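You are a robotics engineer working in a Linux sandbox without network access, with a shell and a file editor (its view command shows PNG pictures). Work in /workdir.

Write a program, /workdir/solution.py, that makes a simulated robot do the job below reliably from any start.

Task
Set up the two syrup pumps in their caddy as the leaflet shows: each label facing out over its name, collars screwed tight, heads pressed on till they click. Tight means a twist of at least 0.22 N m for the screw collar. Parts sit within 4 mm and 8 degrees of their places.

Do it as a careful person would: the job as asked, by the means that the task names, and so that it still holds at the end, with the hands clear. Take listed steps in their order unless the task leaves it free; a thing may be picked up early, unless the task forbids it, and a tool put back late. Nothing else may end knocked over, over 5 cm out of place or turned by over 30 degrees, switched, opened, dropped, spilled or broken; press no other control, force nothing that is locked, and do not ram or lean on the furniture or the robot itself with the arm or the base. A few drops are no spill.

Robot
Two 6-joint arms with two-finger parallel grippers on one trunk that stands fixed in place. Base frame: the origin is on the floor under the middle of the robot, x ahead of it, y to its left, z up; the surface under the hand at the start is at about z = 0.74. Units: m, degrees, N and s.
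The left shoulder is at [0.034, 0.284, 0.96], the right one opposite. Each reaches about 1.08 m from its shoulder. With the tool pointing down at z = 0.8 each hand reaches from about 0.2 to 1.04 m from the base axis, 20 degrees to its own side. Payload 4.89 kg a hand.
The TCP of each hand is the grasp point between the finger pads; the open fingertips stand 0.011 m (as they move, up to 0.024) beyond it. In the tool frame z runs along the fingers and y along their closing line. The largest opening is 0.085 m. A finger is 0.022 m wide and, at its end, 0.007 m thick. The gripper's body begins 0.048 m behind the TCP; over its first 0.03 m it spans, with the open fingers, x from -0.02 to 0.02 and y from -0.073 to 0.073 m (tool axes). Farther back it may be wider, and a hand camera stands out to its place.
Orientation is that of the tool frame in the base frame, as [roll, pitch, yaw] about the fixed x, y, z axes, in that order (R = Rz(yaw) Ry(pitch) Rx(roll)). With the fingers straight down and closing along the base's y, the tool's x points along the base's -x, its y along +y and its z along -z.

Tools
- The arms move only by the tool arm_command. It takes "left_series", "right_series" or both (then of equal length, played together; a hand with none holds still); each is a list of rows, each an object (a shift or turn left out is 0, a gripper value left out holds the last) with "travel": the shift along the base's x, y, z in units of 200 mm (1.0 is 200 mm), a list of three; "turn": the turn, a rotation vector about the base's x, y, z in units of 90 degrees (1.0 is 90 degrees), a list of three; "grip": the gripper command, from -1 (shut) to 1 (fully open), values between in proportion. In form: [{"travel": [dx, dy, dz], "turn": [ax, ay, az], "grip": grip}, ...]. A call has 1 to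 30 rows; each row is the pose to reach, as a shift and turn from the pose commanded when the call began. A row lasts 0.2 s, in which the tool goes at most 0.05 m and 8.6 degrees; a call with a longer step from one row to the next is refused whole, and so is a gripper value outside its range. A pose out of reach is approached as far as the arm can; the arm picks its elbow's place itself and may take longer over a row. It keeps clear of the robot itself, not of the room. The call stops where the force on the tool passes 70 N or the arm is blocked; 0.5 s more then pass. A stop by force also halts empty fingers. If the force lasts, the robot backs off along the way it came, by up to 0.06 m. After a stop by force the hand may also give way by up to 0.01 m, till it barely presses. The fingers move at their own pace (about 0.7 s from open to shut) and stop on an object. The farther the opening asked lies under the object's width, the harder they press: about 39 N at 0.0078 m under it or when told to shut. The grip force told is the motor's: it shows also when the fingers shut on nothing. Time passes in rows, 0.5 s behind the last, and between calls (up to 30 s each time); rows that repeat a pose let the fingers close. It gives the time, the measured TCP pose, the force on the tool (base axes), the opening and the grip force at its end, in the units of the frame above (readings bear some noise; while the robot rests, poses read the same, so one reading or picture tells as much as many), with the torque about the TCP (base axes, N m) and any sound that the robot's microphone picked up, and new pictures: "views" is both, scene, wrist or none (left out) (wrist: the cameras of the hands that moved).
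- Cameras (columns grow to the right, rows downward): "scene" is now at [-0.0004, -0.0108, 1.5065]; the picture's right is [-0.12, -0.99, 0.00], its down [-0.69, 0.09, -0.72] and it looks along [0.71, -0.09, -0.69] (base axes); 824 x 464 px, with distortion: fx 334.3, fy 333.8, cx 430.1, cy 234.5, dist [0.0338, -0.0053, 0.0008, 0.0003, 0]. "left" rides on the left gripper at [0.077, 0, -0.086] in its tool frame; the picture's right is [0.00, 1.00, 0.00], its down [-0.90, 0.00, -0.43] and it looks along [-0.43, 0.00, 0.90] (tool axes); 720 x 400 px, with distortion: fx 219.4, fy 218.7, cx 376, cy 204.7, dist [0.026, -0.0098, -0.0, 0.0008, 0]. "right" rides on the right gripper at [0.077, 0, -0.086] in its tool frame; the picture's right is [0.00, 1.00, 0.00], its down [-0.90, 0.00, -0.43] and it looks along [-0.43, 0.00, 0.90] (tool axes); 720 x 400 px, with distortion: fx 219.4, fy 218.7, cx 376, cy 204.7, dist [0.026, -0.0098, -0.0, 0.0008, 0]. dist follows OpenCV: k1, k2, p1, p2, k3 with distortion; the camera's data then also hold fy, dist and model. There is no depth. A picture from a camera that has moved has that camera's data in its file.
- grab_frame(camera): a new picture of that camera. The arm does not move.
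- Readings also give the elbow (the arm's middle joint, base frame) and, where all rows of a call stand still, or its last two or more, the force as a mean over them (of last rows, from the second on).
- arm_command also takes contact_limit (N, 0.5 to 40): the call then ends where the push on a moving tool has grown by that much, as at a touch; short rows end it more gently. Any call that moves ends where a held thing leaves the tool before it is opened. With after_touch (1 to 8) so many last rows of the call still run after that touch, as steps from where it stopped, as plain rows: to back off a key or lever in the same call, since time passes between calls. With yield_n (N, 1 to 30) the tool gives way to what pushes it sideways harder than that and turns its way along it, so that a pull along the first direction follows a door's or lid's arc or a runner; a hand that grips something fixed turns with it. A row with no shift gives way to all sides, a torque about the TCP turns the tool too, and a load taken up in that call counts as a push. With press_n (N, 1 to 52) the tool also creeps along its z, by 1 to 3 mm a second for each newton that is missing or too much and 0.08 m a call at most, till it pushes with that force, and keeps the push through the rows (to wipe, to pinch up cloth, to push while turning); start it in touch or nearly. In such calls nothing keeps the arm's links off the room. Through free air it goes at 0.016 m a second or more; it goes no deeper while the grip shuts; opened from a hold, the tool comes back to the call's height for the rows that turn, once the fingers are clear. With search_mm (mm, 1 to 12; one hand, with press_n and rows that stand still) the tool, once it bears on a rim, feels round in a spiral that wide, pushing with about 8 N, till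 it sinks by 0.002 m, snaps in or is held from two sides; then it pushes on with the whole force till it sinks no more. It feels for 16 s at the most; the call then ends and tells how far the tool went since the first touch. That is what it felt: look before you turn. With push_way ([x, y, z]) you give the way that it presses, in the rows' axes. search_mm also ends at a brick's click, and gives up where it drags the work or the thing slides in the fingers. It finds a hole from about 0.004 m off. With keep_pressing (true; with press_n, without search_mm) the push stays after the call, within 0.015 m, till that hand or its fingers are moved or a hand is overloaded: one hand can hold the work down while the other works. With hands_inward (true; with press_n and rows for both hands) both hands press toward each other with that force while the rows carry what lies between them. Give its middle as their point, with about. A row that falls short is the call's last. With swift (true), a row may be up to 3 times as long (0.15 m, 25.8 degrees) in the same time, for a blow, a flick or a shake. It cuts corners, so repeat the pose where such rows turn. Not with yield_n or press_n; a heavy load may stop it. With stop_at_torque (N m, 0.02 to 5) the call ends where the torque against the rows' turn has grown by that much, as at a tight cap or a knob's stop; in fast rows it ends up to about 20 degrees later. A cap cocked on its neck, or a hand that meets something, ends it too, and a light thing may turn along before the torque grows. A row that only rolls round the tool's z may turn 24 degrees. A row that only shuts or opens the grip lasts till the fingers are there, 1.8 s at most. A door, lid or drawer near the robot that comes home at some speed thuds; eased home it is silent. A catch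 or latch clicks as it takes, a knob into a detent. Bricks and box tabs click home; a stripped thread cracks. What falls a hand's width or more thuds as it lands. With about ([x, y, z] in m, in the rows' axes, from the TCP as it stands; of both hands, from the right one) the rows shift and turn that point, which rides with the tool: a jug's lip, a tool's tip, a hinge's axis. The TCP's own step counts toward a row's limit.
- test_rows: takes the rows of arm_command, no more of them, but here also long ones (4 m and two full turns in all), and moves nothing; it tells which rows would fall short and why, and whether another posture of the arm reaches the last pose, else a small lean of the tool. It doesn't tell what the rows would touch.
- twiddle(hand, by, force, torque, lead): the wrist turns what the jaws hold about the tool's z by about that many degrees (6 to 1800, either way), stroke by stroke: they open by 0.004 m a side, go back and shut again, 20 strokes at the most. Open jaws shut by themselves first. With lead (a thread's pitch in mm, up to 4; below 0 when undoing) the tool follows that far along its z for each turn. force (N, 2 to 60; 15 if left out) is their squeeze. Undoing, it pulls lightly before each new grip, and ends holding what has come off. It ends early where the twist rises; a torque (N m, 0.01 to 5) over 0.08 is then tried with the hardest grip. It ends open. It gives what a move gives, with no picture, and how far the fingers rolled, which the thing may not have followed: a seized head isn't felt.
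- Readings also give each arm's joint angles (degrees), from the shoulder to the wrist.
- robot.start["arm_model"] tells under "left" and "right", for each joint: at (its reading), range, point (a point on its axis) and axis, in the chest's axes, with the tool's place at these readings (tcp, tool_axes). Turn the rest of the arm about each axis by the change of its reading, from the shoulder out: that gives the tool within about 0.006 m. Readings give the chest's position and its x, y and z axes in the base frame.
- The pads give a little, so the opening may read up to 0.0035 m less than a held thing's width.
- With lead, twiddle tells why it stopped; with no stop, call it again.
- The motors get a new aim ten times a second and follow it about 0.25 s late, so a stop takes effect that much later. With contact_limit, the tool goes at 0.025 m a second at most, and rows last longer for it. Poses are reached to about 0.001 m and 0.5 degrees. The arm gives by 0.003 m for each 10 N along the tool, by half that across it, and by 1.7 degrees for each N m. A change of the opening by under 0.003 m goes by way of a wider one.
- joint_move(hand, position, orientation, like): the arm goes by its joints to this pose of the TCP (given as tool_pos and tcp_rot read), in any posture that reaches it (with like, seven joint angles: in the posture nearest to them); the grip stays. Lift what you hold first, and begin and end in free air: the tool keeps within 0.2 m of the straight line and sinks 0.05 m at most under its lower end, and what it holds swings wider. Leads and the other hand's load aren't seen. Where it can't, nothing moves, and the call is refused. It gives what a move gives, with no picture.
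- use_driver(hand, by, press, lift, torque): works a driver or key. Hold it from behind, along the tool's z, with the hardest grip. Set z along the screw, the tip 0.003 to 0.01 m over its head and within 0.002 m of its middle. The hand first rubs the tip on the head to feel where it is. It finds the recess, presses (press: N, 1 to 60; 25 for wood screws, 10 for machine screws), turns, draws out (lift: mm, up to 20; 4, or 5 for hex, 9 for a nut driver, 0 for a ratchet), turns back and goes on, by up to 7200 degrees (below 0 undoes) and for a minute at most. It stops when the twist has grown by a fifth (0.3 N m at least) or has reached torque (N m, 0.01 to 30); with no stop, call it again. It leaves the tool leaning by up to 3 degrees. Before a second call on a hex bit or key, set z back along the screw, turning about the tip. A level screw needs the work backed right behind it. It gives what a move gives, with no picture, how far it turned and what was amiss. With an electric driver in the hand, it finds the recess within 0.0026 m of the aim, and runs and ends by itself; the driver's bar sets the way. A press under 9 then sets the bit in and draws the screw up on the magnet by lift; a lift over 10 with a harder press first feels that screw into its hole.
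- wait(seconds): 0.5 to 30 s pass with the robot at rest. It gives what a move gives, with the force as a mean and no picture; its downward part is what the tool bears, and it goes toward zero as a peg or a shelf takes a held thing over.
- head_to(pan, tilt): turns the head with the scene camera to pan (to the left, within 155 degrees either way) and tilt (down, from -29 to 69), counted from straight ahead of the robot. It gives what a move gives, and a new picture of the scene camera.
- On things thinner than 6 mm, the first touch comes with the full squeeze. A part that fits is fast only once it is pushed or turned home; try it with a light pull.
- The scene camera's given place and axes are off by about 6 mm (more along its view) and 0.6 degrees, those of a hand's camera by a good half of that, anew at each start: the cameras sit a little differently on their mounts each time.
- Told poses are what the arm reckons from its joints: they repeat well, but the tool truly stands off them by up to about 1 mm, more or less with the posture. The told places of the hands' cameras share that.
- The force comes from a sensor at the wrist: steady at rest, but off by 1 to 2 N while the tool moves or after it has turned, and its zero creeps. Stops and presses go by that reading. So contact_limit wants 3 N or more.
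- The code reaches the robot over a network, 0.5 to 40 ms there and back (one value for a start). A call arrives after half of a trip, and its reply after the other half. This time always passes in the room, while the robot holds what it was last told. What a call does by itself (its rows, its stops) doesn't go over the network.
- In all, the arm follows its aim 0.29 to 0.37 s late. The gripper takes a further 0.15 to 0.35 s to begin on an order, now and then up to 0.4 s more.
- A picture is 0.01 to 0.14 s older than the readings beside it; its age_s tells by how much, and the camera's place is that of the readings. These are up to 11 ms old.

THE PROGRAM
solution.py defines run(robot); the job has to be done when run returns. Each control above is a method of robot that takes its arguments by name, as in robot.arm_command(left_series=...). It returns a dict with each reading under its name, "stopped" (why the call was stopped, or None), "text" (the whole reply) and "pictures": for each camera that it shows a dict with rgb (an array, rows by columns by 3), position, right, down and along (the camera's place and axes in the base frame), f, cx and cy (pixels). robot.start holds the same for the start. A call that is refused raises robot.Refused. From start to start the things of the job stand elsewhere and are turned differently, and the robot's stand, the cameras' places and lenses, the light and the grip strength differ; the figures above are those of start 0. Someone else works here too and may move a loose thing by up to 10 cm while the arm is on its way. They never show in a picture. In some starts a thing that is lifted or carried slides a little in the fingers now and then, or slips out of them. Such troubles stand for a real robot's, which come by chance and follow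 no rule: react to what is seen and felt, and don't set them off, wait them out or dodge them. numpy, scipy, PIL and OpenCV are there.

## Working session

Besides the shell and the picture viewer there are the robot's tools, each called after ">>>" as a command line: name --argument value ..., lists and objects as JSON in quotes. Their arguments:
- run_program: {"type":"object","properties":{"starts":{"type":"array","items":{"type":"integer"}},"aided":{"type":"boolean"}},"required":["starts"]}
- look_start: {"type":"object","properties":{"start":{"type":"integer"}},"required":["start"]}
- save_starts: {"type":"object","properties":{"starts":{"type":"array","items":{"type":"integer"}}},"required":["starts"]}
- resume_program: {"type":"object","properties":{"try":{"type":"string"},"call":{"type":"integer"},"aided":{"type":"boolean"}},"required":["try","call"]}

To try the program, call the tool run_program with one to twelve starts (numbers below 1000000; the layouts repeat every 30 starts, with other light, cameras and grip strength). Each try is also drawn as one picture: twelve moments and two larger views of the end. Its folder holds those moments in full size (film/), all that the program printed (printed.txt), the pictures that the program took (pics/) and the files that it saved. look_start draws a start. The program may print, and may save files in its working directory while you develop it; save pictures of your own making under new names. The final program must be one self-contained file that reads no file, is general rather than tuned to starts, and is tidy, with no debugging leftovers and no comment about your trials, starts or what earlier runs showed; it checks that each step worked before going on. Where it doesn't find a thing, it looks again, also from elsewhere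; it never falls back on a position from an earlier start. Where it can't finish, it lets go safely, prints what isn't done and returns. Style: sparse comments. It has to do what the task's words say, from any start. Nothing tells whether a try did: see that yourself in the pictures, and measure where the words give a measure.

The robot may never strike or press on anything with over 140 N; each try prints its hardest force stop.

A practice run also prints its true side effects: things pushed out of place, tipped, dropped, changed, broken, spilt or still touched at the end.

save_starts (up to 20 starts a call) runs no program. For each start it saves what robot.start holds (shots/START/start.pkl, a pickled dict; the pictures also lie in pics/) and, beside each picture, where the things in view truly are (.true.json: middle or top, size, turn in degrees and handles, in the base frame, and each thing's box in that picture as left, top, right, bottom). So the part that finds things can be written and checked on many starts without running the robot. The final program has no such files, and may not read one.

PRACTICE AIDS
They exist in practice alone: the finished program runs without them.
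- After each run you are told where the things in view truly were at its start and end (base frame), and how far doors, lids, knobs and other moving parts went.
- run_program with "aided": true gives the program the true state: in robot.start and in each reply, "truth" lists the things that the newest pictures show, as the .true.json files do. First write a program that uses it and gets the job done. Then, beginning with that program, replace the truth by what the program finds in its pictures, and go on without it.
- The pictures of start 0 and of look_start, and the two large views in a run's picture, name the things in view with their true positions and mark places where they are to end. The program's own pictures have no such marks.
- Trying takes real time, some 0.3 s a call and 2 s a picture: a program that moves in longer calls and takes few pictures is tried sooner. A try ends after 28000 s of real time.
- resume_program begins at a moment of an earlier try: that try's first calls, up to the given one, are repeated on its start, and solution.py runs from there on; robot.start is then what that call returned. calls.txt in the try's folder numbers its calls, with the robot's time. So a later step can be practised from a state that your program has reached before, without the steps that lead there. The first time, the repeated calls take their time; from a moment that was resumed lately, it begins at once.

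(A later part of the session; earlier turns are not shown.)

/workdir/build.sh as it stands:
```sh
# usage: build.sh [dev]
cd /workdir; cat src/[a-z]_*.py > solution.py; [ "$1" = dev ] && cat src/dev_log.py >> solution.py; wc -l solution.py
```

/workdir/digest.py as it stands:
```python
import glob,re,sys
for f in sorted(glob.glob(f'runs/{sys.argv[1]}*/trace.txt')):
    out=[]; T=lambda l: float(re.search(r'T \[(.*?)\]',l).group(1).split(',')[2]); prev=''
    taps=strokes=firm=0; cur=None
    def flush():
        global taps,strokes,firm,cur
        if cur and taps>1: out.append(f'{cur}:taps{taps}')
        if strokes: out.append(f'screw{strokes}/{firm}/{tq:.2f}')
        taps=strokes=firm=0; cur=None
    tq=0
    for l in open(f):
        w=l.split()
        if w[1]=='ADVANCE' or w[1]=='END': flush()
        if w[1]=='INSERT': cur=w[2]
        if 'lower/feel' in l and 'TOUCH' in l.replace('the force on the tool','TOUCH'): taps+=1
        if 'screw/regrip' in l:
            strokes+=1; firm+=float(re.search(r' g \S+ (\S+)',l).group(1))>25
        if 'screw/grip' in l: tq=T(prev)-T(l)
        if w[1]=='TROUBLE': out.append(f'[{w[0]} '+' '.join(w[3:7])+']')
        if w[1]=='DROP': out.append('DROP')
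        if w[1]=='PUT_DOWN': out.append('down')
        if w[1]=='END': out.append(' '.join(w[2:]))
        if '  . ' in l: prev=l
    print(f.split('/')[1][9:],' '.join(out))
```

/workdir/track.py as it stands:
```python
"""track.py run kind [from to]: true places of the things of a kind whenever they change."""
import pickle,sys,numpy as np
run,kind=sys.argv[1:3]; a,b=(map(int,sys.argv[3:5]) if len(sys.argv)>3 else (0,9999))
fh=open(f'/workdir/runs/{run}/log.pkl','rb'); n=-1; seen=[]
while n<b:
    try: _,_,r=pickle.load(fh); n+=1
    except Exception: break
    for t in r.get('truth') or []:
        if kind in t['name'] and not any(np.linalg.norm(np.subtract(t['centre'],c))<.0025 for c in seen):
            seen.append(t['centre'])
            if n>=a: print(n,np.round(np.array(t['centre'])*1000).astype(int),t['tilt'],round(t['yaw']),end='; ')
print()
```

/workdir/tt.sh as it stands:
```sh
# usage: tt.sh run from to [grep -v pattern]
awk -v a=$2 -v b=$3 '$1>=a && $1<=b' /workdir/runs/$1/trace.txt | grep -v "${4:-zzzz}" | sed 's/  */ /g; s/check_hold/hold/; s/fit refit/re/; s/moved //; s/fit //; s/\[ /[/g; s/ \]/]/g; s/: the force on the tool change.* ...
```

>>> run_program --starts '[239,250,240,230]' --aided true

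```text
start 239: the program ran to its end; ended at 1066 s after 586 calls; force stops 0; side effects: none; picture: runs/027_start239/film.png
truly, at the start (base frame, m): syrup caddy middle [0.876, -0.044, 0.762], turned -37.0 degrees; drip catcher middle [0.664, -0.121, 0.748], turned -61.0 degrees; lime syrup bottle middle [0.892, -0.275, 0.806], turned -51.0 degrees; pump barrel middle [0.864, 0.258, 0.75], turned 90.0 degrees; pump plunger middle [0.793, 0.129, 0.792], turned -85.0 degrees; mango syrup bottle middle [0.998, -0.347, 0.806], turned 22.0 degrees; pump barrel middle [0.757, 0.194, 0.75], turned -99.0 degrees; pump plunger middle [0.731, 0.123, 0.792], turned -85.0 degrees; screw collar middle [0.673, 0.024, 0.756], turned 3.0 degrees; pump head middle [0.748, -0.254, 0.752], turned 93.0 degrees; screw collar middle [0.8, -0.356, 0.756], turned -53.0 degrees; pump head middle [0.642, -0.273, 0.752], turned -8.0 degrees; red tape gun middle [0.774, 0.369, 0.769], turned 10.0 degrees; drying stand middle [0.824, 0.132, 0.803], turned -85.0 degrees
truly, at the end (base frame, m): syrup caddy middle [0.839, -0.058, 0.762], turned -58.0 degrees; drip catcher middle [0.813, -0.074, 0.756], turned -58.0 degrees; lime syrup bottle middle [0.838, 0.001, 0.814], turned -63.0 degrees; pump barrel middle [0.892, -0.084, 0.829], turned 63.0 degrees; pump plunger middle [0.839, 0.002, 0.886], turned -92.0 degrees; mango syrup bottle middle [0.891, -0.084, 0.814], turned -63.0 degrees; pump barrel middle [0.838, 0.001, 0.829], turned 174.0 degrees; pump plunger middle [0.892, -0.084, 0.886], turned -89.0 degrees; screw collar middle [0.838, 0.001, 0.883], turned -11.0 degrees; pump head middle [0.872, -0.095, 0.932], turned -61.0 degrees; screw collar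 middle [0.891, -0.084, 0.883], turned -70.0 degrees; pump head middle [0.818, -0.01, 0.932], turned -61.0 degrees; brown carton back bottom flap middle [0.656, 0.6, 0.751], turned to 0.0 degrees (shut 90.0, open 0.0); coffee press middle [0.655, -0.525, 0.757], turned -90.0 degrees; brown carton right bottom flap middle [0.66, 0.57, 0.744], turned to -0.0 degrees (shut 90.0, open 0.0); red filter lid middle [0.66, -0.62, 0.753], turned -90.0 degrees
truly, parts that move: brown carton back bottom flap turns from 90 (shut) to 0 (open) degrees: 0 at the start, 0 to 0 on the way, 0 at the end; brown carton right bottom flap turns from 90 (shut) to 0 (open) degrees: -0 at the start, -0 to -0 on the way, -0 at the end; brown carton right wall turns from 90 (shut) to 0 (open) degrees: 2 at the start, 2 to 2 on the way, 2 at the end; brown carton back top flap turns from 90 (shut) to 0 (open) degrees: 0 at the start, 0 to 0 on the way, 0 at the end; brown carton back wall turns from 90 (shut) to 0 (open) degrees: 178 at the start, 178 to 178 on the way, 178 at the end; brown carton right top flap turns from 90 (shut) to 0 (open) degrees: -0 at the start, -0 to -0 on the way, -0 at the end

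start 250: the program ran to its end; ended at 1231 s after 715 calls; force stops 0; side effects: none; picture: runs/027_start250/film.png
truly, at the start (base frame, m): syrup caddy middle [0.82, -0.049, 0.762], turned 29.0 degrees; drip catcher middle [0.613, -0.096, 0.748], turned -116.0 degrees; lime syrup bottle middle [0.7, -0.262, 0.806], turned -20.0 degrees; pump barrel middle [0.925, 0.246, 0.75], turned -27.0 degrees; pump plunger middle [0.69, 0.201, 0.792], turned -84.0 degrees; mango syrup bottle middle [0.932, -0.233, 0.806], turned -161.0 degrees; pump barrel middle [0.592, 0.229, 0.75], turned 162.0 degrees; pump plunger middle [0.628, 0.194, 0.792], turned -84.0 degrees; screw collar middle [0.692, -0.365, 0.756], turned 34.0 degrees; pump head middle [0.578, 0.059, 0.752], turned -162.0 degrees; screw collar middle [0.781, -0.206, 0.756], turned -100.0 degrees; pump head middle [0.594, -0.283, 0.752], turned 103.0 degrees; drying stand middle [0.721, 0.204, 0.803], turned -84.0 degrees; red tape gun middle [0.724, 0.419, 0.769], turned 10.0 degrees; blue brewing cup middle [0.72, -0.475, 0.77], turned -90.0 degrees; coffee press middle [0.605, -0.475, 0.757], turned -90.0 degrees
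truly, at the end (base frame, m): syrup caddy middle [0.821, -0.049, 0.762], turned 29.0 degrees; drip catcher middle [0.835, -0.075, 0.756], turned -151.0 degrees; lime syrup bottle middle [0.762, -0.046, 0.814], turned 24.0 degrees; pump barrel middle [0.762, -0.046, 0.829], turned -19.0 degrees; pump plunger middle [0.849, 0.002, 0.886], turned -84.0 degrees; mango syrup bottle middle [0.849, 0.002, 0.814], turned 24.0 degrees; pump barrel middle [0.849, 0.002, 0.829], turned 5.0 degrees; pump plunger middle [0.762, -0.046, 0.886], turned -92.0 degrees; screw collar middle [0.849, 0.002, 0.883], turned 16.0 degrees; pump head middle [0.859, -0.018, 0.934], turned 26.0 degrees; screw collar middle [0.762, -0.046, 0.883], turned -118.0 degrees; pump head middle [0.772, -0.067, 0.932], turned 27.0 degrees; red filter lid middle [0.61, -0.57, 0.753], turned -90.0 degrees; brown carton back bottom flap middle [0.606, 0.65, 0.751], turned to 0.0 degrees (shut 90.0, open 0.0); brown carton right bottom flap middle [0.61, 0.62, 0.744], turned to -0.0 degrees (shut 90.0, open 0.0); coffee press middle [0.605, -0.475, 0.757], turned -90.0 degrees
truly, parts that move: brown carton back bottom flap turns from 90 (shut) to 0 (open) degrees: 0 at the start, 0 to 0 on the way, 0 at the end; brown carton right bottom flap turns from 90 (shut) to 0 (open) degrees: -0 at the start, -0 to -0 on the way, -0 at the end; brown carton back top flap turns from 90 (shut) to 0 (open) degrees: 0 at the start, 0 to 0 on the way, 0 at the end; brown carton right wall turns from 90 (shut) to 0 (open) degrees: 2 at the start, 2 to 2 on the way, 2 at the end; brown carton right top flap turns from 90 (shut) to 0 (open) degrees: -0 at the start, -0 to -0 on the way, -0 at the end
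the lime slipped out of the fingers
stopped in row 2 (right hand): the held thing left the tool; the commanded pose is now the measured one

start 240: the program ran to its end; ended at 806 s after 366 calls; force stops 0; side effects: none; picture: runs/027_start240/film.png
truly, at the start (base frame, m): syrup caddy middle [0.853, -0.049, 0.762], turned -78.0 degrees; drip catcher middle [0.734, -0.336, 0.748], turned -3.0 degrees; lime syrup bottle middle [0.992, -0.167, 0.806], turned 23.0 degrees; pump barrel middle [0.809, 0.098, 0.753], turned -25.0 degrees; pump plunger middle [0.732, 0.15, 0.792], turned -78.0 degrees; mango syrup bottle middle [0.739, -0.437, 0.806], turned -13.0 degrees; pump barrel middle [0.645, -0.098, 0.75], turned -153.0 degrees; pump plunger middle [0.672, 0.136, 0.792], turned -78.0 degrees; screw collar middle [0.979, -0.342, 0.756], turned -91.0 degrees; pump head middle [0.672, -0.001, 0.752], turned 107.0 degrees; screw collar middle [0.791, -0.194, 0.756], turned 99.0 degrees; pump head middle [0.85, -0.258, 0.752], turned 175.0 degrees; drying stand middle [0.763, 0.156, 0.803], turned -78.0 degrees; red tape gun middle [0.824, 0.369, 0.769], turned 10.0 degrees; coffee press middle [0.705, -0.525, 0.757], turned -90.0 degrees
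truly, at the end (base frame, m): syrup caddy middle [0.832, -0.033, 0.762], turned -77.0 degrees; drip catcher middle [0.803, -0.041, 0.756], turned -77.0 degrees; lime syrup bottle middle [0.851, 0.023, 0.814], turned -82.0 degrees; pump barrel middle [0.852, 0.023, 0.829], turned 38.0 degrees; pump plunger middle [0.873, -0.075, 0.886], turned -89.0 degrees; mango syrup bottle middle [0.873, -0.075, 0.814], turned -83.0 degrees; pump barrel middle [0.873, -0.075, 0.829], turned 137.0 degrees; pump plunger middle [0.851, 0.023, 0.886], turned -74.0 degrees; screw collar middle [0.873, -0.075, 0.883], turned -110.0 degrees; pump head middle [0.85, -0.079, 0.933], turned -80.0 degrees; screw collar middle [0.851, 0.023, 0.883], turned 26.0 degrees; pump head middle [0.829, 0.019, 0.933], turned -80.0 degrees
truly, parts that move: brown carton right bottom flap turns from 90 (shut) to 0 (open) degrees: -0 at the start, -0 to -0 on the way, -0 at the end; brown carton back bottom flap turns from 90 (shut) to 0 (open) degrees: 0 at the start, 0 to 0 on the way, 0 at the end; brown carton right top flap turns from 90 (shut) to 0 (open) degrees: -0 at the start, -0 to -0 on the way, -0 at the end; brown carton right wall turns from 90 (shut) to 0 (open) degrees: 2 at the start, 2 to 2 on the way, 2 at the end

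start 230: the program ran to its end; ended at 788 s after 352 calls; force stops 0; side effects: none; picture: runs/027_start230/film.png
truly, at the start (base frame, m): syrup caddy middle [0.784, 0.016, 0.762], turned 172.0 degrees; drip catcher middle [0.61, 0.02, 0.748], turned -87.0 degrees; lime syrup bottle middle [0.619, -0.223, 0.806], turned 3.0 degrees; pump barrel middle [0.665, 0.296, 0.75], turned 96.0 degrees; pump plunger middle [0.714, 0.24, 0.792], turned -90.0 degrees; mango syrup bottle middle [0.908, -0.129, 0.806], turned 124.0 degrees; pump barrel middle [0.583, 0.176, 0.753], turned 133.0 degrees; pump plunger middle [0.652, 0.24, 0.792], turned -90.0 degrees; screw collar middle [0.663, 0.144, 0.756], turned 142.0 degrees; pump head middle [0.553, -0.134, 0.752], turned 153.0 degrees; screw collar middle [0.816, -0.226, 0.756], turned -84.0 degrees; pump head middle [0.679, -0.121, 0.752], turned -58.0 degrees; drying stand middle [0.745, 0.24, 0.803], turned -90.0 degrees; coffee press middle [0.605, -0.425, 0.757], turned -90.0 degrees; red tape gun middle [0.724, 0.469, 0.769], turned 10.0 degrees; blue brewing cup middle [0.72, -0.425, 0.77], turned -90.0 degrees
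truly, at the end (base frame, m): syrup caddy middle [0.784, 0.016, 0.762], turned 172.0 degrees; drip catcher middle [0.789, 0.046, 0.756], turned -9.0 degrees; lime syrup bottle middle [0.829, -0.022, 0.814], turned 166.0 degrees; pump barrel middle [0.829, -0.022, 0.829], turned 40.0 degrees; pump plunger middle [0.73, -0.008, 0.886], turned -88.0 degrees; mango syrup bottle middle [0.731, -0.008, 0.814], turned 166.0 degrees; pump barrel middle [0.73, -0.008, 0.829], turned 43.0 degrees; pump plunger middle [0.83, -0.022, 0.886], turned -93.0 degrees; screw collar middle [0.829, -0.022, 0.883], turned 114.0 degrees; pump head middle [0.834, 0.001, 0.932], turned 169.0 degrees; screw collar middle [0.731, -0.008, 0.883], turned -92.0 degrees; pump head middle [0.734, 0.014, 0.932], turned 169.0 degrees; red filter lid middle [0.61, -0.52, 0.753], turned -90.0 degrees; gold filter saucer middle [0.625, -0.629, 0.751], turned -82.0 degrees; brown carton right bottom flap middle [0.61, 0.67, 0.744], turned to -0.0 degrees (shut 90.0, open 0.0); brown carton back bottom flap middle [0.606, 0.7, 0.751], turned to 0.0 degrees (shut 90.0, open 0.0)
truly, parts that move: brown carton right bottom flap turns from 90 (shut) to 0 (open) degrees: -0 at the start, -0 to -0 on the way, -0 at the end; brown carton back bottom flap turns from 90 (shut) to 0 (open) degrees: 0 at the start, 0 to 0 on the way, 0 at the end; brown carton right wall turns from 90 (shut) to 0 (open) degrees: 2 at the start, 2 to 2 on the way, 2 at the end; brown carton right top flap turns from 90 (shut) to 0 (open) degrees: -0 at the start, -0 to -0 on the way, -0 at the end
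the fingers missed the barrel
```

```bash
cd /workdir; bash build.sh; grep -n "ADVANCE collar\|ADVANCE head" runs/027_start239/trace.txt runs/027_start250/trace.txt; bash tt.sh 027_start239 255 345 "regrip" | cut -c1-130
```

```text
1944 solution.py
runs/027_start239/trace.txt:264:181 ADVANCE collar lime t=399.8
runs/027_start239/trace.txt:276:189 ADVANCE collar lime t=413.4
runs/027_start239/trace.txt:287:196 ADVANCE collar lime t=429.9
runs/027_start239/trace.txt:355:258 ADVANCE collar mango t=570.6
runs/027_start239/trace.txt:369:268 ADVANCE collar mango t=589.9
runs/027_start239/trace.txt:643:536 ADVANCE head lime t=989.5
runs/027_start239/trace.txt:655:544 ADVANCE head lime t=1002.1
runs/027_start239/trace.txt:678:560 ADVANCE head mango t=1023.6
runs/027_start239/trace.txt:690:568 ADVANCE head mango t=1037.7
runs/027_start250/trace.txt:297:200 ADVANCE collar lime t=437.5
runs/027_start250/trace.txt:309:208 ADVANCE collar lime t=452.0
runs/027_start250/trace.txt:460:353 ADVANCE collar mango t=692.6
runs/027_start250/trace.txt:472:361 ADVANCE collar mango t=706.9
runs/027_start250/trace.txt:778:661 ADVANCE head lime t=1140.7
runs/027_start250/trace.txt:791:670 ADVANCE head lime t=1158.0
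runs/027_start250/trace.txt:815:687 ADVANCE head mango t=1182.7
runs/027_start250/trace.txt:828:696 ADVANCE head mango t=1203.9
255 . screw/grip l 567.3 [839.3 1.5 894.5] F [-0.1 0.5 -0.4] T [-0.07, -0.04, 0.01] g 47.5 0.2 
256 . settle/grip l 568.5 [839.3 1.5 894.6] F [-0.1 0.5 -0.3] T [-0.06, -0.03, 0.01] g 51.6 0.1 
257 . settle/move l 569.8 [839.4 1.7 929.6] F [0.3 0.4 -1.3] T [-0.05, 0.01, -0.01] g 51.6 0.1 
258 . settle/look l 570.6 [839.4 1.7 929.4] F [0.1 0.3 -1.1] T [-0.04, -0.01, 0.0] g 51.6 0.1 
258 re collar q 0.68 seen 31 [2.4 0.4 0.] [0. 0. -0.9] err [1.9 0.7 0.5] yaw -49 tilt 0.0/0
258 ADVANCE collar mango t=570.6
258 GRASP collar@[800. -357. 756.] right 1.1 tilt 15 t=570.6
259 . park/travel l 576.0 [419.6 569.9 1129.6] F [-0.4 1. -1.4] T [-0.11, -0.11, 0.02] g 51.6 0.0 
260 . park/travel l 577.0 [419.9 569.8 1100.6] F [0.3 0.7 -1.] T [-0.08, 0.0, 0.03] g 51.6 0.1 
261 . grasp/travel r 580.1 [797.1 -358.3 929.1] F [-0.7 -0.8 0.2] T [0.16, -0.12, 0.1] g 51.6 0.0 
262 . look/look r 580.9 [797.1 -358.7 930.3] F [0.1 -1.6 0.] T [0.27, 0.01, 0.13] g 51.6 0.0 
262 re collar q 0.64 seen 32 [-0.1 0.5 0.] [0. 0. 0.2] err [0.2 -0.1 0.5] yaw 56 tilt 0.0/0
263 . grasp/travel r 582.4 [796.7 -358.5 813.2] F [-0.4 -1.4 0.3] T [0.24, -0.05, 0.12] g 51.6 0.0 
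264 . look/look r 583.3 [796.8 -358.5 812.8] F [-0.6 -1.4 -0.2] T [0.24, -0.1, 0.11] g 51.6 0.1 
264 re collar q 0.57 seen 44 [0.1 0.2 0.] [0. 0. -0.3] err [0.2 0. 0.5] yaw 56 tilt 0.0/0
265 . grasp/move r 584.2 [797.2 -358.6 808.1] F [-1.1 -1.1 0.2] T [0.2, -0.15, 0.09] g 51.6 0.1 
266 . grasp/feel r 587.0 [796.9 -358.3 768.2] F [-0.3 -0.1 -0.8] T [0.02, -0.05, 0.01] g 51.6 0.1 
267 . take/grip r 588.5 [796.8 -358.3 768.2] F [-0.3 0.2 -0.9] T [-0.02, -0.06, 0.0] g 39.6 20.9 
268 . pick/move r 589.9 [796.5 -358.2 812.9] F [0.1 -0.8 -1.] T [0.12, -0.02, 0.04] g 39.6 20.8 
268 ADVANCE collar mango t=589.9
268 INSERT collar mango t=589.9
269 . carry_over/travel r 594.8 [888. -84.6 980.2] F [0.1 -0.7 -1.7] T [0.11, -0.03, 0.04] g 39.6 20.8 
270 . look/look r 595.6 [888.1 -84.9 980.4] F [-0.3 -0.3 -1.7] T [0.06, -0.08, 0.02] g 39.6 20.7 
270 hold collar q 0.80 seen 37 [0.2 -0. 0.4] [0. -0. 0.1] err [-0.1 0.1 0.1] yaw 56 tilt 0.3/0
270 re barrel q 0.65 seen 42 [0. 0.4 0.] [0. 0. 0.] err [-0.3 0.1 0.] yaw -130 tilt 0.0/0
271 . lower/move r 596.8 [888. -85.3 963.6] F [-0.4 -0.1 -0.7] T [0.03, -0.06, 0.01] g 39.6 21.0 
272 . lower/feel r 601.9 [887.9 -85. 919.2] F [-0.4 0.4 -0.2] T [-0.04, -0.06, -0.02] g 39.6 21.0 
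273 . lower/feel r 604.5 [887.6 -84.9 903.8] F [0.6 0.2 0.3] T [-0.03, 0.14, 0.01] g 39.6 20.9 d) TOUCH
273 SCREW collar@[891. -83. 892.] t=604.5
276 . screw r 611.8 [888. -84.8 903.4] F [-0.6 -1.5 -0.1] T [0.32, -0.1, 0.12] g 38.4 4.2 ): the torque grew by the amount
279 . screw r 619.0 [887.3 -85. 903.] F [-0.2 -2.6 0.1] T [0.18, -0.01, 0.13] g 38.4 4.5 ): the torque grew by the amount
282 . screw r 626.0 [888.6 -85.7 902.6] F [-0.4 -1.9 0.4] T [0.17, -0.01, 0.07] g 38.4 4.4 ): the torque grew by the amount
285 . screw r 633.1 [887.7 -84. 902.2] F [0.5 -1. 0.3] T [0.27, -0.04, 0.11] g 39.6 6.8 ): the torque grew by the amount
288 . screw r 640.2 [887.6 -84.4 901.] F [0.2 -2. 1.1] T [0.25, -0.04, 0.14] g 38.9 5.2 ): the torque grew by the amount
291 . screw r 646.7 [888.1 -85.6 900.9] F [-0.8 -2.2 1.] T [0.27, -0.07, 0.09] g 38.4 3.0 ): the torque grew by the amount
294 . screw r 653.7 [887.9 -84.8 901.1] F [0.3 -1. 1.1] T [0.15, -0.01, 0.08] g 39.1 5.3 ): the torque grew by the amount
297 . screw r 658.6 [890.8 -86.9 900.3] F [0.4 0.1 1.2] T [0.01, 0.07, 0.04] g 39.1 20.7 
298 . screw r 659.9 [890.7 -86.9 900.3] F [0.1 -0.4 0.2] T [0.04, 0.03, 0.04] g 39.1 20.9 
299 . screw r 661.1 [890.6 -86.9 900.2] F [-0.2 -0.6 0.4] T [0.08, -0.01, 0.04] g 39.1 20.5 
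300 . screw r 662.3 [890.5 -86.9 900.2] F [0. -0.4 0.4] T [0.05, 0.06, 0.05] g 39.1 21.0 
301 . screw r 663.5 [890.4 -86.9 900.2] F [-0.3 0.2 0.9] T [-0.04, 0.0, 0.03] g 39.1 21.0 
302 . screw r 664.8 [890.3 -86.8 900.2] F [0.1 0.1 0.8] T [-0.03, 0.04, 0.05] g 39.1 20.7 
303 . screw r 666.0 [890.2 -86.8 900.2] F [0.6 0. 0.] T [0.01, 0.11, 0.06] g 39.1 20.7 
304 . screw r 667.2 [890.1 -86.8 900.2] F [0.7 0.6 0.6] T [-0.08, 0.13, 0.07] g 39.1 21.3 
305 . screw r 668.5 [890. -86.8 900.2] F [0.4 0.1 0.3] T [0.01, 0.08, 0.07] g 39.1 19.9 
306 . screw r 669.7 [889.9 -86.8 900.2] F [0.3 0.3 0.4] T [-0.03, 0.08, 0.06] g 39.1 21.0 
307 . screw r 671.0 [889.8 -86.7 900.1] F [-0.3 0.4 0.5] T [-0.03, 0.04, 0.05] g 39.1 20.4 
308 . screw r 672.2 [889.7 -86.9 900.2] F [0. 0.5 -0.2] T [-0.03, 0.04, 0.06] g 39.1 21.0 
309 . screw r 673.4 [889.6 -86.9 900.2] F [0.2 -0.1 0.7] T [0.02, 0.05, 0.06] g 39.1 21.1 
310 . screw r 674.6 [889.5 -86.9 900.2] F [-0.7 0. 0.7] T [0.01, -0.03, 0.05] g 39.1 21.0 
311 . screw r 675.9 [889.4 -86.8 900.2] F [0.2 -0.2 0.4] T [0.05, 0.08, 0.07] g 39.1 21.1 
312 . screw r 677.1 [889.3 -86.8 900.2] F [-0.2 -0.3 0.6] T [0.08, -0.02, 0.07] g 39.1 20.6 
313 . screw r 678.4 [889.2 -86.7 900.2] F [0.1 0. 0.4] T [0.03, 0.04, 0.07] g 39.1 21.0 
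314 . screw r 679.6 [889.2 -86.6 900.] F [0. 0. 0.] T [0.05, 0.04, 0.08] g 39.1 20.9 
315 . screw r 680.8 [889.1 -86.5 900.] F [0.3 0.4 0.4] T [-0.02, 0.07, 0.07] g 39.1 20.4 
316 . screw r 682.1 [889. -86.4 899.9] F [0.5 -0.2 0.8] T [0.04, 0.1, 0.09] g 39.1 21.0 
317 . screw r 683.3 [888.9 -86.4 899.9] F [0.2 -0.4 0.9] T [0.05, 0.07, 0.09] g 39.1 20.7 
318 . screw r 684.5 [888.8 -86.3 899.9] F [0.4 -0.2 0.1] T [0.06, 0.08, 0.09] g 39.1 20.7 
319 . screw r 685.8 [888.8 -86.2 899.9] F [-0.1 -0.2 1.] T [0.04, 0.03, 0.08] g 39.1 20.7 
322 . screw r 692.9 [887.9 -85.8 900.3] F [0.2 -0.7 1.] T [0.04, 0.06, 0.08] g 38.9 3.8 ): the torque grew by the amount
325 . screw r 698.6 [891. -86.6 899.8] F [0.9 0.5 0.8] T [-0.08, 0.1, 0.06] g 39.6 20.3 
326 . screw r 699.9 [890.9 -86.6 899.8] F [0.6 0.1 0.4] T [-0.02, 0.06, 0.04] g 39.6 20.3 
327 . screw r 701.1 [890.9 -86.6 899.8] F [0.5 0.7 0.9] T [-0.14, 0.07, 0.05] g 39.6 20.8 
328 . screw r 702.3 [890.8 -86.6 899.8] F [0.5 -0.2 0.8] T [-0.02, 0.09, 0.07] g 39.6 20.3 
329 . screw r 703.6 [890.8 -86.6 899.8] F [0.6 -0.4 0.4] T [0.01, 0.08, 0.07] g 39.6 21.0 
330 . screw r 704.8 [890.7 -86.6 899.7] F [0.5 0.7 1.3] T [-0.14, 0.07, 0.06] g 39.6 20.8 
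331 . screw r 706.0 [890.6 -86.6 899.7] F [0.4 -0.3 1.] T [0.01, 0.06, 0.06] g 39.6 21.0 
332 . screw r 707.3 [890.6 -86.6 899.7] F [1.1 -0.3 0.7] T [0.03, 0.12, 0.09] g 39.6 20.6 
333 . screw r 708.5 [890.4 -86.5 899.6] F [0.8 -0.8 0.6] T [0.08, 0.11, 0.08] g 39.6 20.5 
334 . screw r 709.8 [890.4 -86.5 899.6] F [0.1 -0.4 0.6] T [0.05, 0.01, 0.06] g 39.6 21.0 
335 . screw r 711.0 [890.4 -86.4 899.6] F [0.6 -0.9 0.9] T [0.09, 0.1, 0.09] g 39.6 21.2 
336 . screw r 712.2 [890.2 -86.5 899.6] F [0.5 -1. 0.5] T [0.1, 0.11, 0.09] g 39.6 21.1 
337 . screw r 713.4 [890.2 -86.5 899.6] F [0.5 -0.8 1.2] T [0.1, 0.11, 0.11] g 39.6 20.8 
338 . screw r 714.7 [890.1 -86.4 899.6] F [0.1 -0.3 0.5] T [0.04, 0.07, 0.08] g 39.6 20.8 
339 . screw r 715.9 [890. -86.4 899.5] F [0.9 -0.4 0.7] T [0.05, 0.13, 0.11] g 39.6 20.7 
340 . screw r 717.1 [889.9 -86.4 899.5] F [0.7 0. 0.8] T [0.01, 0.1, 0.08] g 39.6 21.1 
341 . screw r 718.4 [889.9 -86.3 899.5] F [-0.2 -0.2 0.] T [0.05, -0.03, 0.06] g 39.6 20.5 
342 . screw r 719.6 [889.7 -86.4 899.6] F [0.2 -0.1 0.5] T [0.04, 0.03, 0.08] g 39.6 20.3 
343 . screw r 720.9 [889.6 -86.3 899.6] F [0.1 -0.2 0.2] T [0.03, 0.01, 0.08] g 39.6 20.7 
344 . screw r 722.1 [889.6 -86.3 899.6] F [1. -0.4 0.7] T [0.07, 0.18, 0.12] g 39.6 21.0 
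345 . screw r 723.3 [889.2 -86.2 899.6] F [1.2 -0.2 0.5] T [0.03, 0.01, 0.09] g 39.6 20.8 
```

```bash
cd /workdir; python digest.py 027; bash tt.sh 027_start239 526 536 "regrip" | cut -c1-130; echo; bash tt.sh 027_start250 344 351 "regrip" | cut -c1-130; echo;  bash tt.sh 027_start250 353 390 "regrip" | cut -c1-140; echo; bash tt.sh 027_start250 652 659 "regrip" | cut -c1-130; python track.py 027_start250 collar 361 661
```

```text
230 [95 fingers missed the barrel] down screw11/1/0.37 screw11/1/0.38 t=788.0 cpu=61
239 down screw11/0/0.37 screw24/0/0.37 t=1065.9 cpu=53
240 down screw11/1/0.44 screw11/1/0.44 t=806.1 cpu=63
250 [54 lime slipped out of] [55 in row 2 (right] down down screw14/0/0.40 screw25/0/0.49 t=1230.9 cpu=64
526 . screw r 977.1 [890.7 -86.6 896.6] F [0. -0.7 1.3] T [0.05, -0.04, 0.1] g 38.9 20.9 
527 . screw r 978.3 [890.6 -86.7 896.6] F [-0.8 -0.1 0.1] T [-0.02, -0.19, 0.04] g 38.9 21.2 
528 . screw r 979.6 [890.5 -86.7 896.6] F [-0.2 -0.8 0.] T [0.06, -0.04, 0.1] g 38.4 20.5 
529 . screw r 980.8 [890.4 -86.7 896.6] F [-0.1 -0.1 0.8] T [0.01, -0.14, 0.19] g 38.4 20.7 
530 . screw r 982.0 [890.4 -86.6 896.6] F [0.7 -0.6 0.5] T [0.08, 0.12, 0.29] g 38.4 20.5 
531 . screw r 983.3 [890.3 -86.6 896.6] F [1.1 -0.7 0.2] T [0.12, -0.06, 0.32] g 38.4 20.9 
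532 . screw r 984.5 [889.9 -86.6 896.7] F [2.8 -1.3 0.3] T [0.21, -0.15, 0.38] g 38.4 20.5 
533 . screw/grip r 986.1 [889.9 -86.6 896.8] F [-0.8 -1. 0.2] T [0.14, -0.12, 0.01] g 47.5 0.0 
534 . settle/grip r 987.4 [889.9 -86.6 896.8] F [-0.6 -1.3 -0.1] T [0.2, -0.09, 0.03] g 51.6 0.0 
535 . settle/move r 988.6 [889.2 -86.6 931.5] F [-0.3 -0.6 0.3] T [0.09, -0.04, 0.01] g 51.6 0.0 
536 . settle/look r 989.5 [889.1 -86.6 931.7] F [-0.1 -0.6 0.2] T [0.09, -0.01, 0.02] g 51.6 0.1 
536 re collar q 0.52 seen 35 [-0.2 -0.6 0.] [0. 0. 0.8] err [0.5 0.5 0.5] yaw 11 tilt 0.0/0
536 ADVANCE head lime t=989.5
536 GRASP head@[641. -273. 752.] right 0.3 tilt 15 t=989.5

344 . screw r 682.1 [761.1 -44.6 894.9] F [-1.5 0.3 0.7] T [0.08, -0.18, 0.02] g 38.4 20.8 
345 . screw r 683.3 [760.9 -44.8 894.9] F [-1.4 -0.4 1.] T [-0.12, -0.08, 0.08] g 38.4 21.2 
346 . screw r 684.5 [760.8 -44.9 894.8] F [-1.4 -1.5 0.5] T [0.01, -0.12, 0.15] g 38.4 20.5 
347 . screw r 685.7 [760.9 -44.9 894.8] F [-1. -0.7 1.1] T [0.06, -0.08, 0.21] g 38.4 20.8 
348 . screw r 686.9 [760.9 -44.9 894.8] F [-0.8 -0.8 0.7] T [0.09, -0.07, 0.27] g 38.4 20.3 
349 . screw r 688.1 [761. -44.9 894.8] F [1.1 -0.4 0.4] T [0.06, -0.06, 0.42] g 38.4 21.1 
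350 . screw/grip r 689.5 [761. -44.9 894.8] F [-0.8 -1. 0.3] T [0.14, -0.14, 0.02] g 46.7 0.1 
351 . settle/grip r 690.6 [761. -44.9 894.8] F [-0.5 -0.6 0.1] T [0.08, -0.09, 0.01] g 50.9 0.0 

353 . settle/look r 692.6 [761. -44.6 930.] F [-0.3 0.2 -0.7] T [-0.03, -0.07, -0.01] g 50.9 0.1 
353 re collar q 0.48 seen 35 [0. -1.1 0.] [0. 0. -0.7] err [-0.2 -0.2 0.5] yaw 145 tilt 0.0/0
353 ADVANCE collar mango t=692.6
353 GRASP collar@[692. -365. 756.] right 1.1 tilt 15 t=692.6
354 . grasp/travel r 697.2 [688.6 -363.6 929.9] F [0.4 -2.6 1.2] T [0.41, 0.05, 0.21] g 51.5 0.1 
355 . look/look r 698.0 [688.7 -363.5 930.] F [0.3 -2.5 1.3] T [0.41, 0.04, 0.2] g 51.5 0.0 
355 re collar q 0.44 seen 32 [0.1 0. 0.] [0. 0. 0.8] err [0.3 -0.4 0.5] yaw -31 tilt 0.0/0
356 . grasp/travel r 699.4 [688.9 -363.8 813.2] F [0.8 -3.3 2.3] T [0.54, 0.15, 0.22] g 51.5 0.0 
357 . look/look r 700.2 [688.7 -363.8 813.4] F [0.4 -2.7 2.3] T [0.44, 0.08, 0.2] g 51.5 0.1 
357 re collar q 0.51 seen 43 [0.4 -0.5 0.] [0. 0. 0.6] err [0.7 -0.9 0.5] yaw -31 tilt 0.0/0
358 . grasp/move r 701.1 [688.6 -364.3 808.1] F [1. -1.9 2.] T [0.33, 0.18, 0.19] g 51.5 0.1 
359 . grasp/feel r 703.9 [688.7 -363.8 767.9] F [0. -0.3 -0.5] T [0.04, -0.03, 0.02] g 51.5 0.2 
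360 . take/grip r 705.5 [688.7 -363.8 767.9] F [-0.1 -0.6 -0.5] T [0.06, -0.03, 0.04] g 39.7 20.5 
361 . pick/move r 706.9 [689. -363.7 813.] F [-0.3 -0.3 -0.2] T [0.02, -0.07, 0.03] g 39.7 21.2 
361 ADVANCE collar mango t=706.9
361 INSERT collar mango t=706.9
362 . carry_over/travel r 711.5 [844.9 3.8 979.8] F [-0.2 0. -0.6] T [-0.03, -0.06, 0.02] g 39.2 21.3 
363 . look/look r 712.3 [844.9 3.5 979.7] F [-0.3 -0.1 -0.6] T [-0.01, -0.07, 0.04] g 39.2 21.0 
363 hold collar q 0.70 seen 33 [-0.2 0. 0.6] [0. 0. -0.] err [0.4 -1. -0.1] yaw -38 tilt 0.1/0
363 re barrel q 0.51 seen 40 [1. -0. 0.] [0. 0. 0.] err [-0.2 -0.1 0.] yaw 12 tilt 0.0/0
364 . lower/move r 713.9 [846. 3.9 963.7] F [-0.4 -0.9 -0.7] T [0.11, -0.07, 0.05] g 39.2 20.6 
365 . lower/feel r 718.9 [846. 3.1 919.2] F [-0.4 0.3 0.6] T [-0.03, -0.04, -0.02] g 39.2 20.9 
366 . lower/feel r 721.5 [846.1 3.7 903.5] F [0.4 -0.1 0.1] T [0.02, -0.05, 0.05] g 39.2 20.6 d) TOUCH
366 SCREW collar@[850. 1. 893.] t=721.5
369 . screw r 729.6 [845.2 1.4 902.5] F [-0.3 -0.8 0.9] T [0.09, 0.11, 0.07] g 39.7 8.0 d): the torque grew by the amoun
372 . screw r 737.5 [845.3 1.5 902.3] F [-0.6 -0.1 0.1] T [0.04, 0.05, 0.05] g 39.7 6.1 d): the torque grew by the amoun
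375 . screw r 745.0 [845.3 1.2 902.3] F [-0.7 -1.2 0.7] T [0.2, 0.06, 0.09] g 38.7 4.9 d): the torque grew by the amoun
378 . screw r 752.5 [845.1 0.8 900.7] F [-0.2 -1.3 0.3] T [0.17, 0.07, 0.09] g 38.4 2.9 ): the torque grew by the amount
381 . screw r 759.3 [845.3 0.9 901.2] F [0.6 -0.7 0.1] T [0.06, 0.13, 0.14] g 38.4 3.9 ): the torque grew by the amount
384 . screw r 767.2 [845.4 1.4 900.7] F [-0.4 -1. 0.5] T [0.09, 0.08, 0.1] g 38.4 3.9 d): the torque grew by the amoun
387 . screw r 772.0 [847.1 -2.8 900.5] F [0.1 -0.3 -0.4] T [-0.01, -0.01, 0.01] g 39.2 20.2 
388 . screw r 773.1 [847. -2.8 900.5] F [0. 0.6 0.1] T [-0.06, 0.02, 0.02] g 39.2 20.9 
389 . screw r 774.3 [846.9 -2.6 900.5] F [-0.4 0.5 -0.1] T [0.0, -0.05, 0.0] g 39.2 20.8 
390 . screw r 775.5 [846.8 -2.5 900.5] F [-0.4 0. -0.3] T [0.04, -0.03, 0.03] g 39.2 20.7 

652 . screw r 1130.2 [846. -0.1 896.4] F [-0.8 0.1 0.6] T [-0.01, 0.01, 0.18] g 39.2 21.2 
653 . screw r 1131.3 [845.9 -0.1 896.4] F [-0.2 -0.6 0.1] T [0.0, 0.01, 0.13] g 38.7 21.2 
654 . screw r 1132.5 [845.5 -0.2 896.4] F [-1. -0.8 -0.1] T [0.07, -0.1, 0.13] g 38.7 20.7 
655 . screw r 1133.7 [845.4 -0.2 896.4] F [-0.2 0.2 0.5] T [0.0, 0.02, 0.14] g 38.4 20.6 
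656 . screw r 1134.9 [845.4 -0.1 896.4] F [-0.1 -0.1 0.3] T [-0.07, -0.06, 0.39] g 38.4 20.9 
657 . screw r 1136.1 [845.4 0. 896.4] F [0.2 -0.7 0.6] T [0.09, -0.08, 0.53] g 38.4 20.6 
658 . screw/grip r 1137.5 [845.3 0.1 896.4] F [0. -0.1 1.1] T [0.02, 0.05, 0.04] g 47.7 0.0 
659 . settle/grip r 1138.7 [845.3 0.1 896.4] F [-0.1 0.3 0.8] T [-0.02, 0.01, 0.01] g 51.5 0.1 
361 [ 692 -365  802] 0 34; 362 [848   2 969] 0 34; 364 [849   2 953] 0 34; 365 [849   2 908] 0 34; 366 [849   2 892] 0 34; 384 [850   1 889] 1 8; 495 [850   3 887] 0 56; 580 [849   2 884] 0 104; 
```

```bash
cd /workdir; cat > lastpics.py <<'EOF'
import sys, glob, cv2, numpy as np
files = sorted(glob.glob(f'runs/{sys.argv[1]}/pics/*_[lr]*.png'), key=lambda f:int(f.split('/')[-1].split('_')[0]))
files=files[-int(sys.argv[2]):]
ims=[]
for f in files:
    im=cv2.resize(cv2.imread(f)[130:400,226:526],None,fx=1.4,fy=1.4,interpolation=cv2.INTER_CUBIC)
    im=(255*(im/255.)**0.6).astype('u1')
    cv2.putText(im,f.split('/')[-1][:-4],(3,14),0,0.5,(0,255,255),1); ims.append(im)
while len(ims)%4: ims.append(ims[0]*0)
cv2.imwrite('/tmp/a.png',np.vstack([np.hstack(ims[i:i+4]) for i in range(0,len(ims),4)]))
EOF
rm -f /tmp/a.png; python lastpics.py 026_start240 8; grep -n '"head"' src/*.py | cut -c1-220
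```

```text
src/b_parts.py:110:    "head": [rod("black", 30, 0, 22.5), rod("black", 30, 22.5, 24, taper=(1, 0.9)),
src/d_search.py:20:    "head": [(pose, range(0, 360, 8), [("black", height), ("steel", height + 1)]) for pose, height in (
src/d_search.py:26:COUNTS = {"plunger": 2, "collar": 2, "head": 2, "barrel": 2}
src/d_search.py:29:         "collar": 0.58, "head": 0.7, "barrel": 0.6}
src/e_plan.py:16:            "collar": Fitting(128, 56, 4, 9, ALL_ROUND), "head": Fitting(179, 6, 3, 7, [0])}
src/e_plan.py:51:    "head": grasps(30, 3.5, (60, 75, 90, 105, 120, 240, 255, 270, 285, 300), TILTS),
src/e_plan.py:65:    "head": ([grasp for low in (22, 34) for grasp in crosswise(7.5, low, 4, low / 30, at(z=17) @ spin(X * 90))]
src/e_plan.py:73:LAYS["head"][1:1] = [spin_about(X * side * 0.015, Y * side * 32) for side in (-1, 1)]
src/h_job.py:6:         + list(itertools.product(("barrel", "plunger", "collar", "head"), POCKETS)))
src/h_job.py:108:        if held.kind == "head":
src/h_job.py:292:            if self.lower(self.seats(kind, support)[number]) or (kind == "head" and arm.clicked):
src/h_job.py:310:            if kind == "head":
src/h_job.py:315:        part.pose, part.home = home, kind in ("collar", "head")
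src/h_job.py:335:        part.home = part.kind != "head" or askew < 6
```

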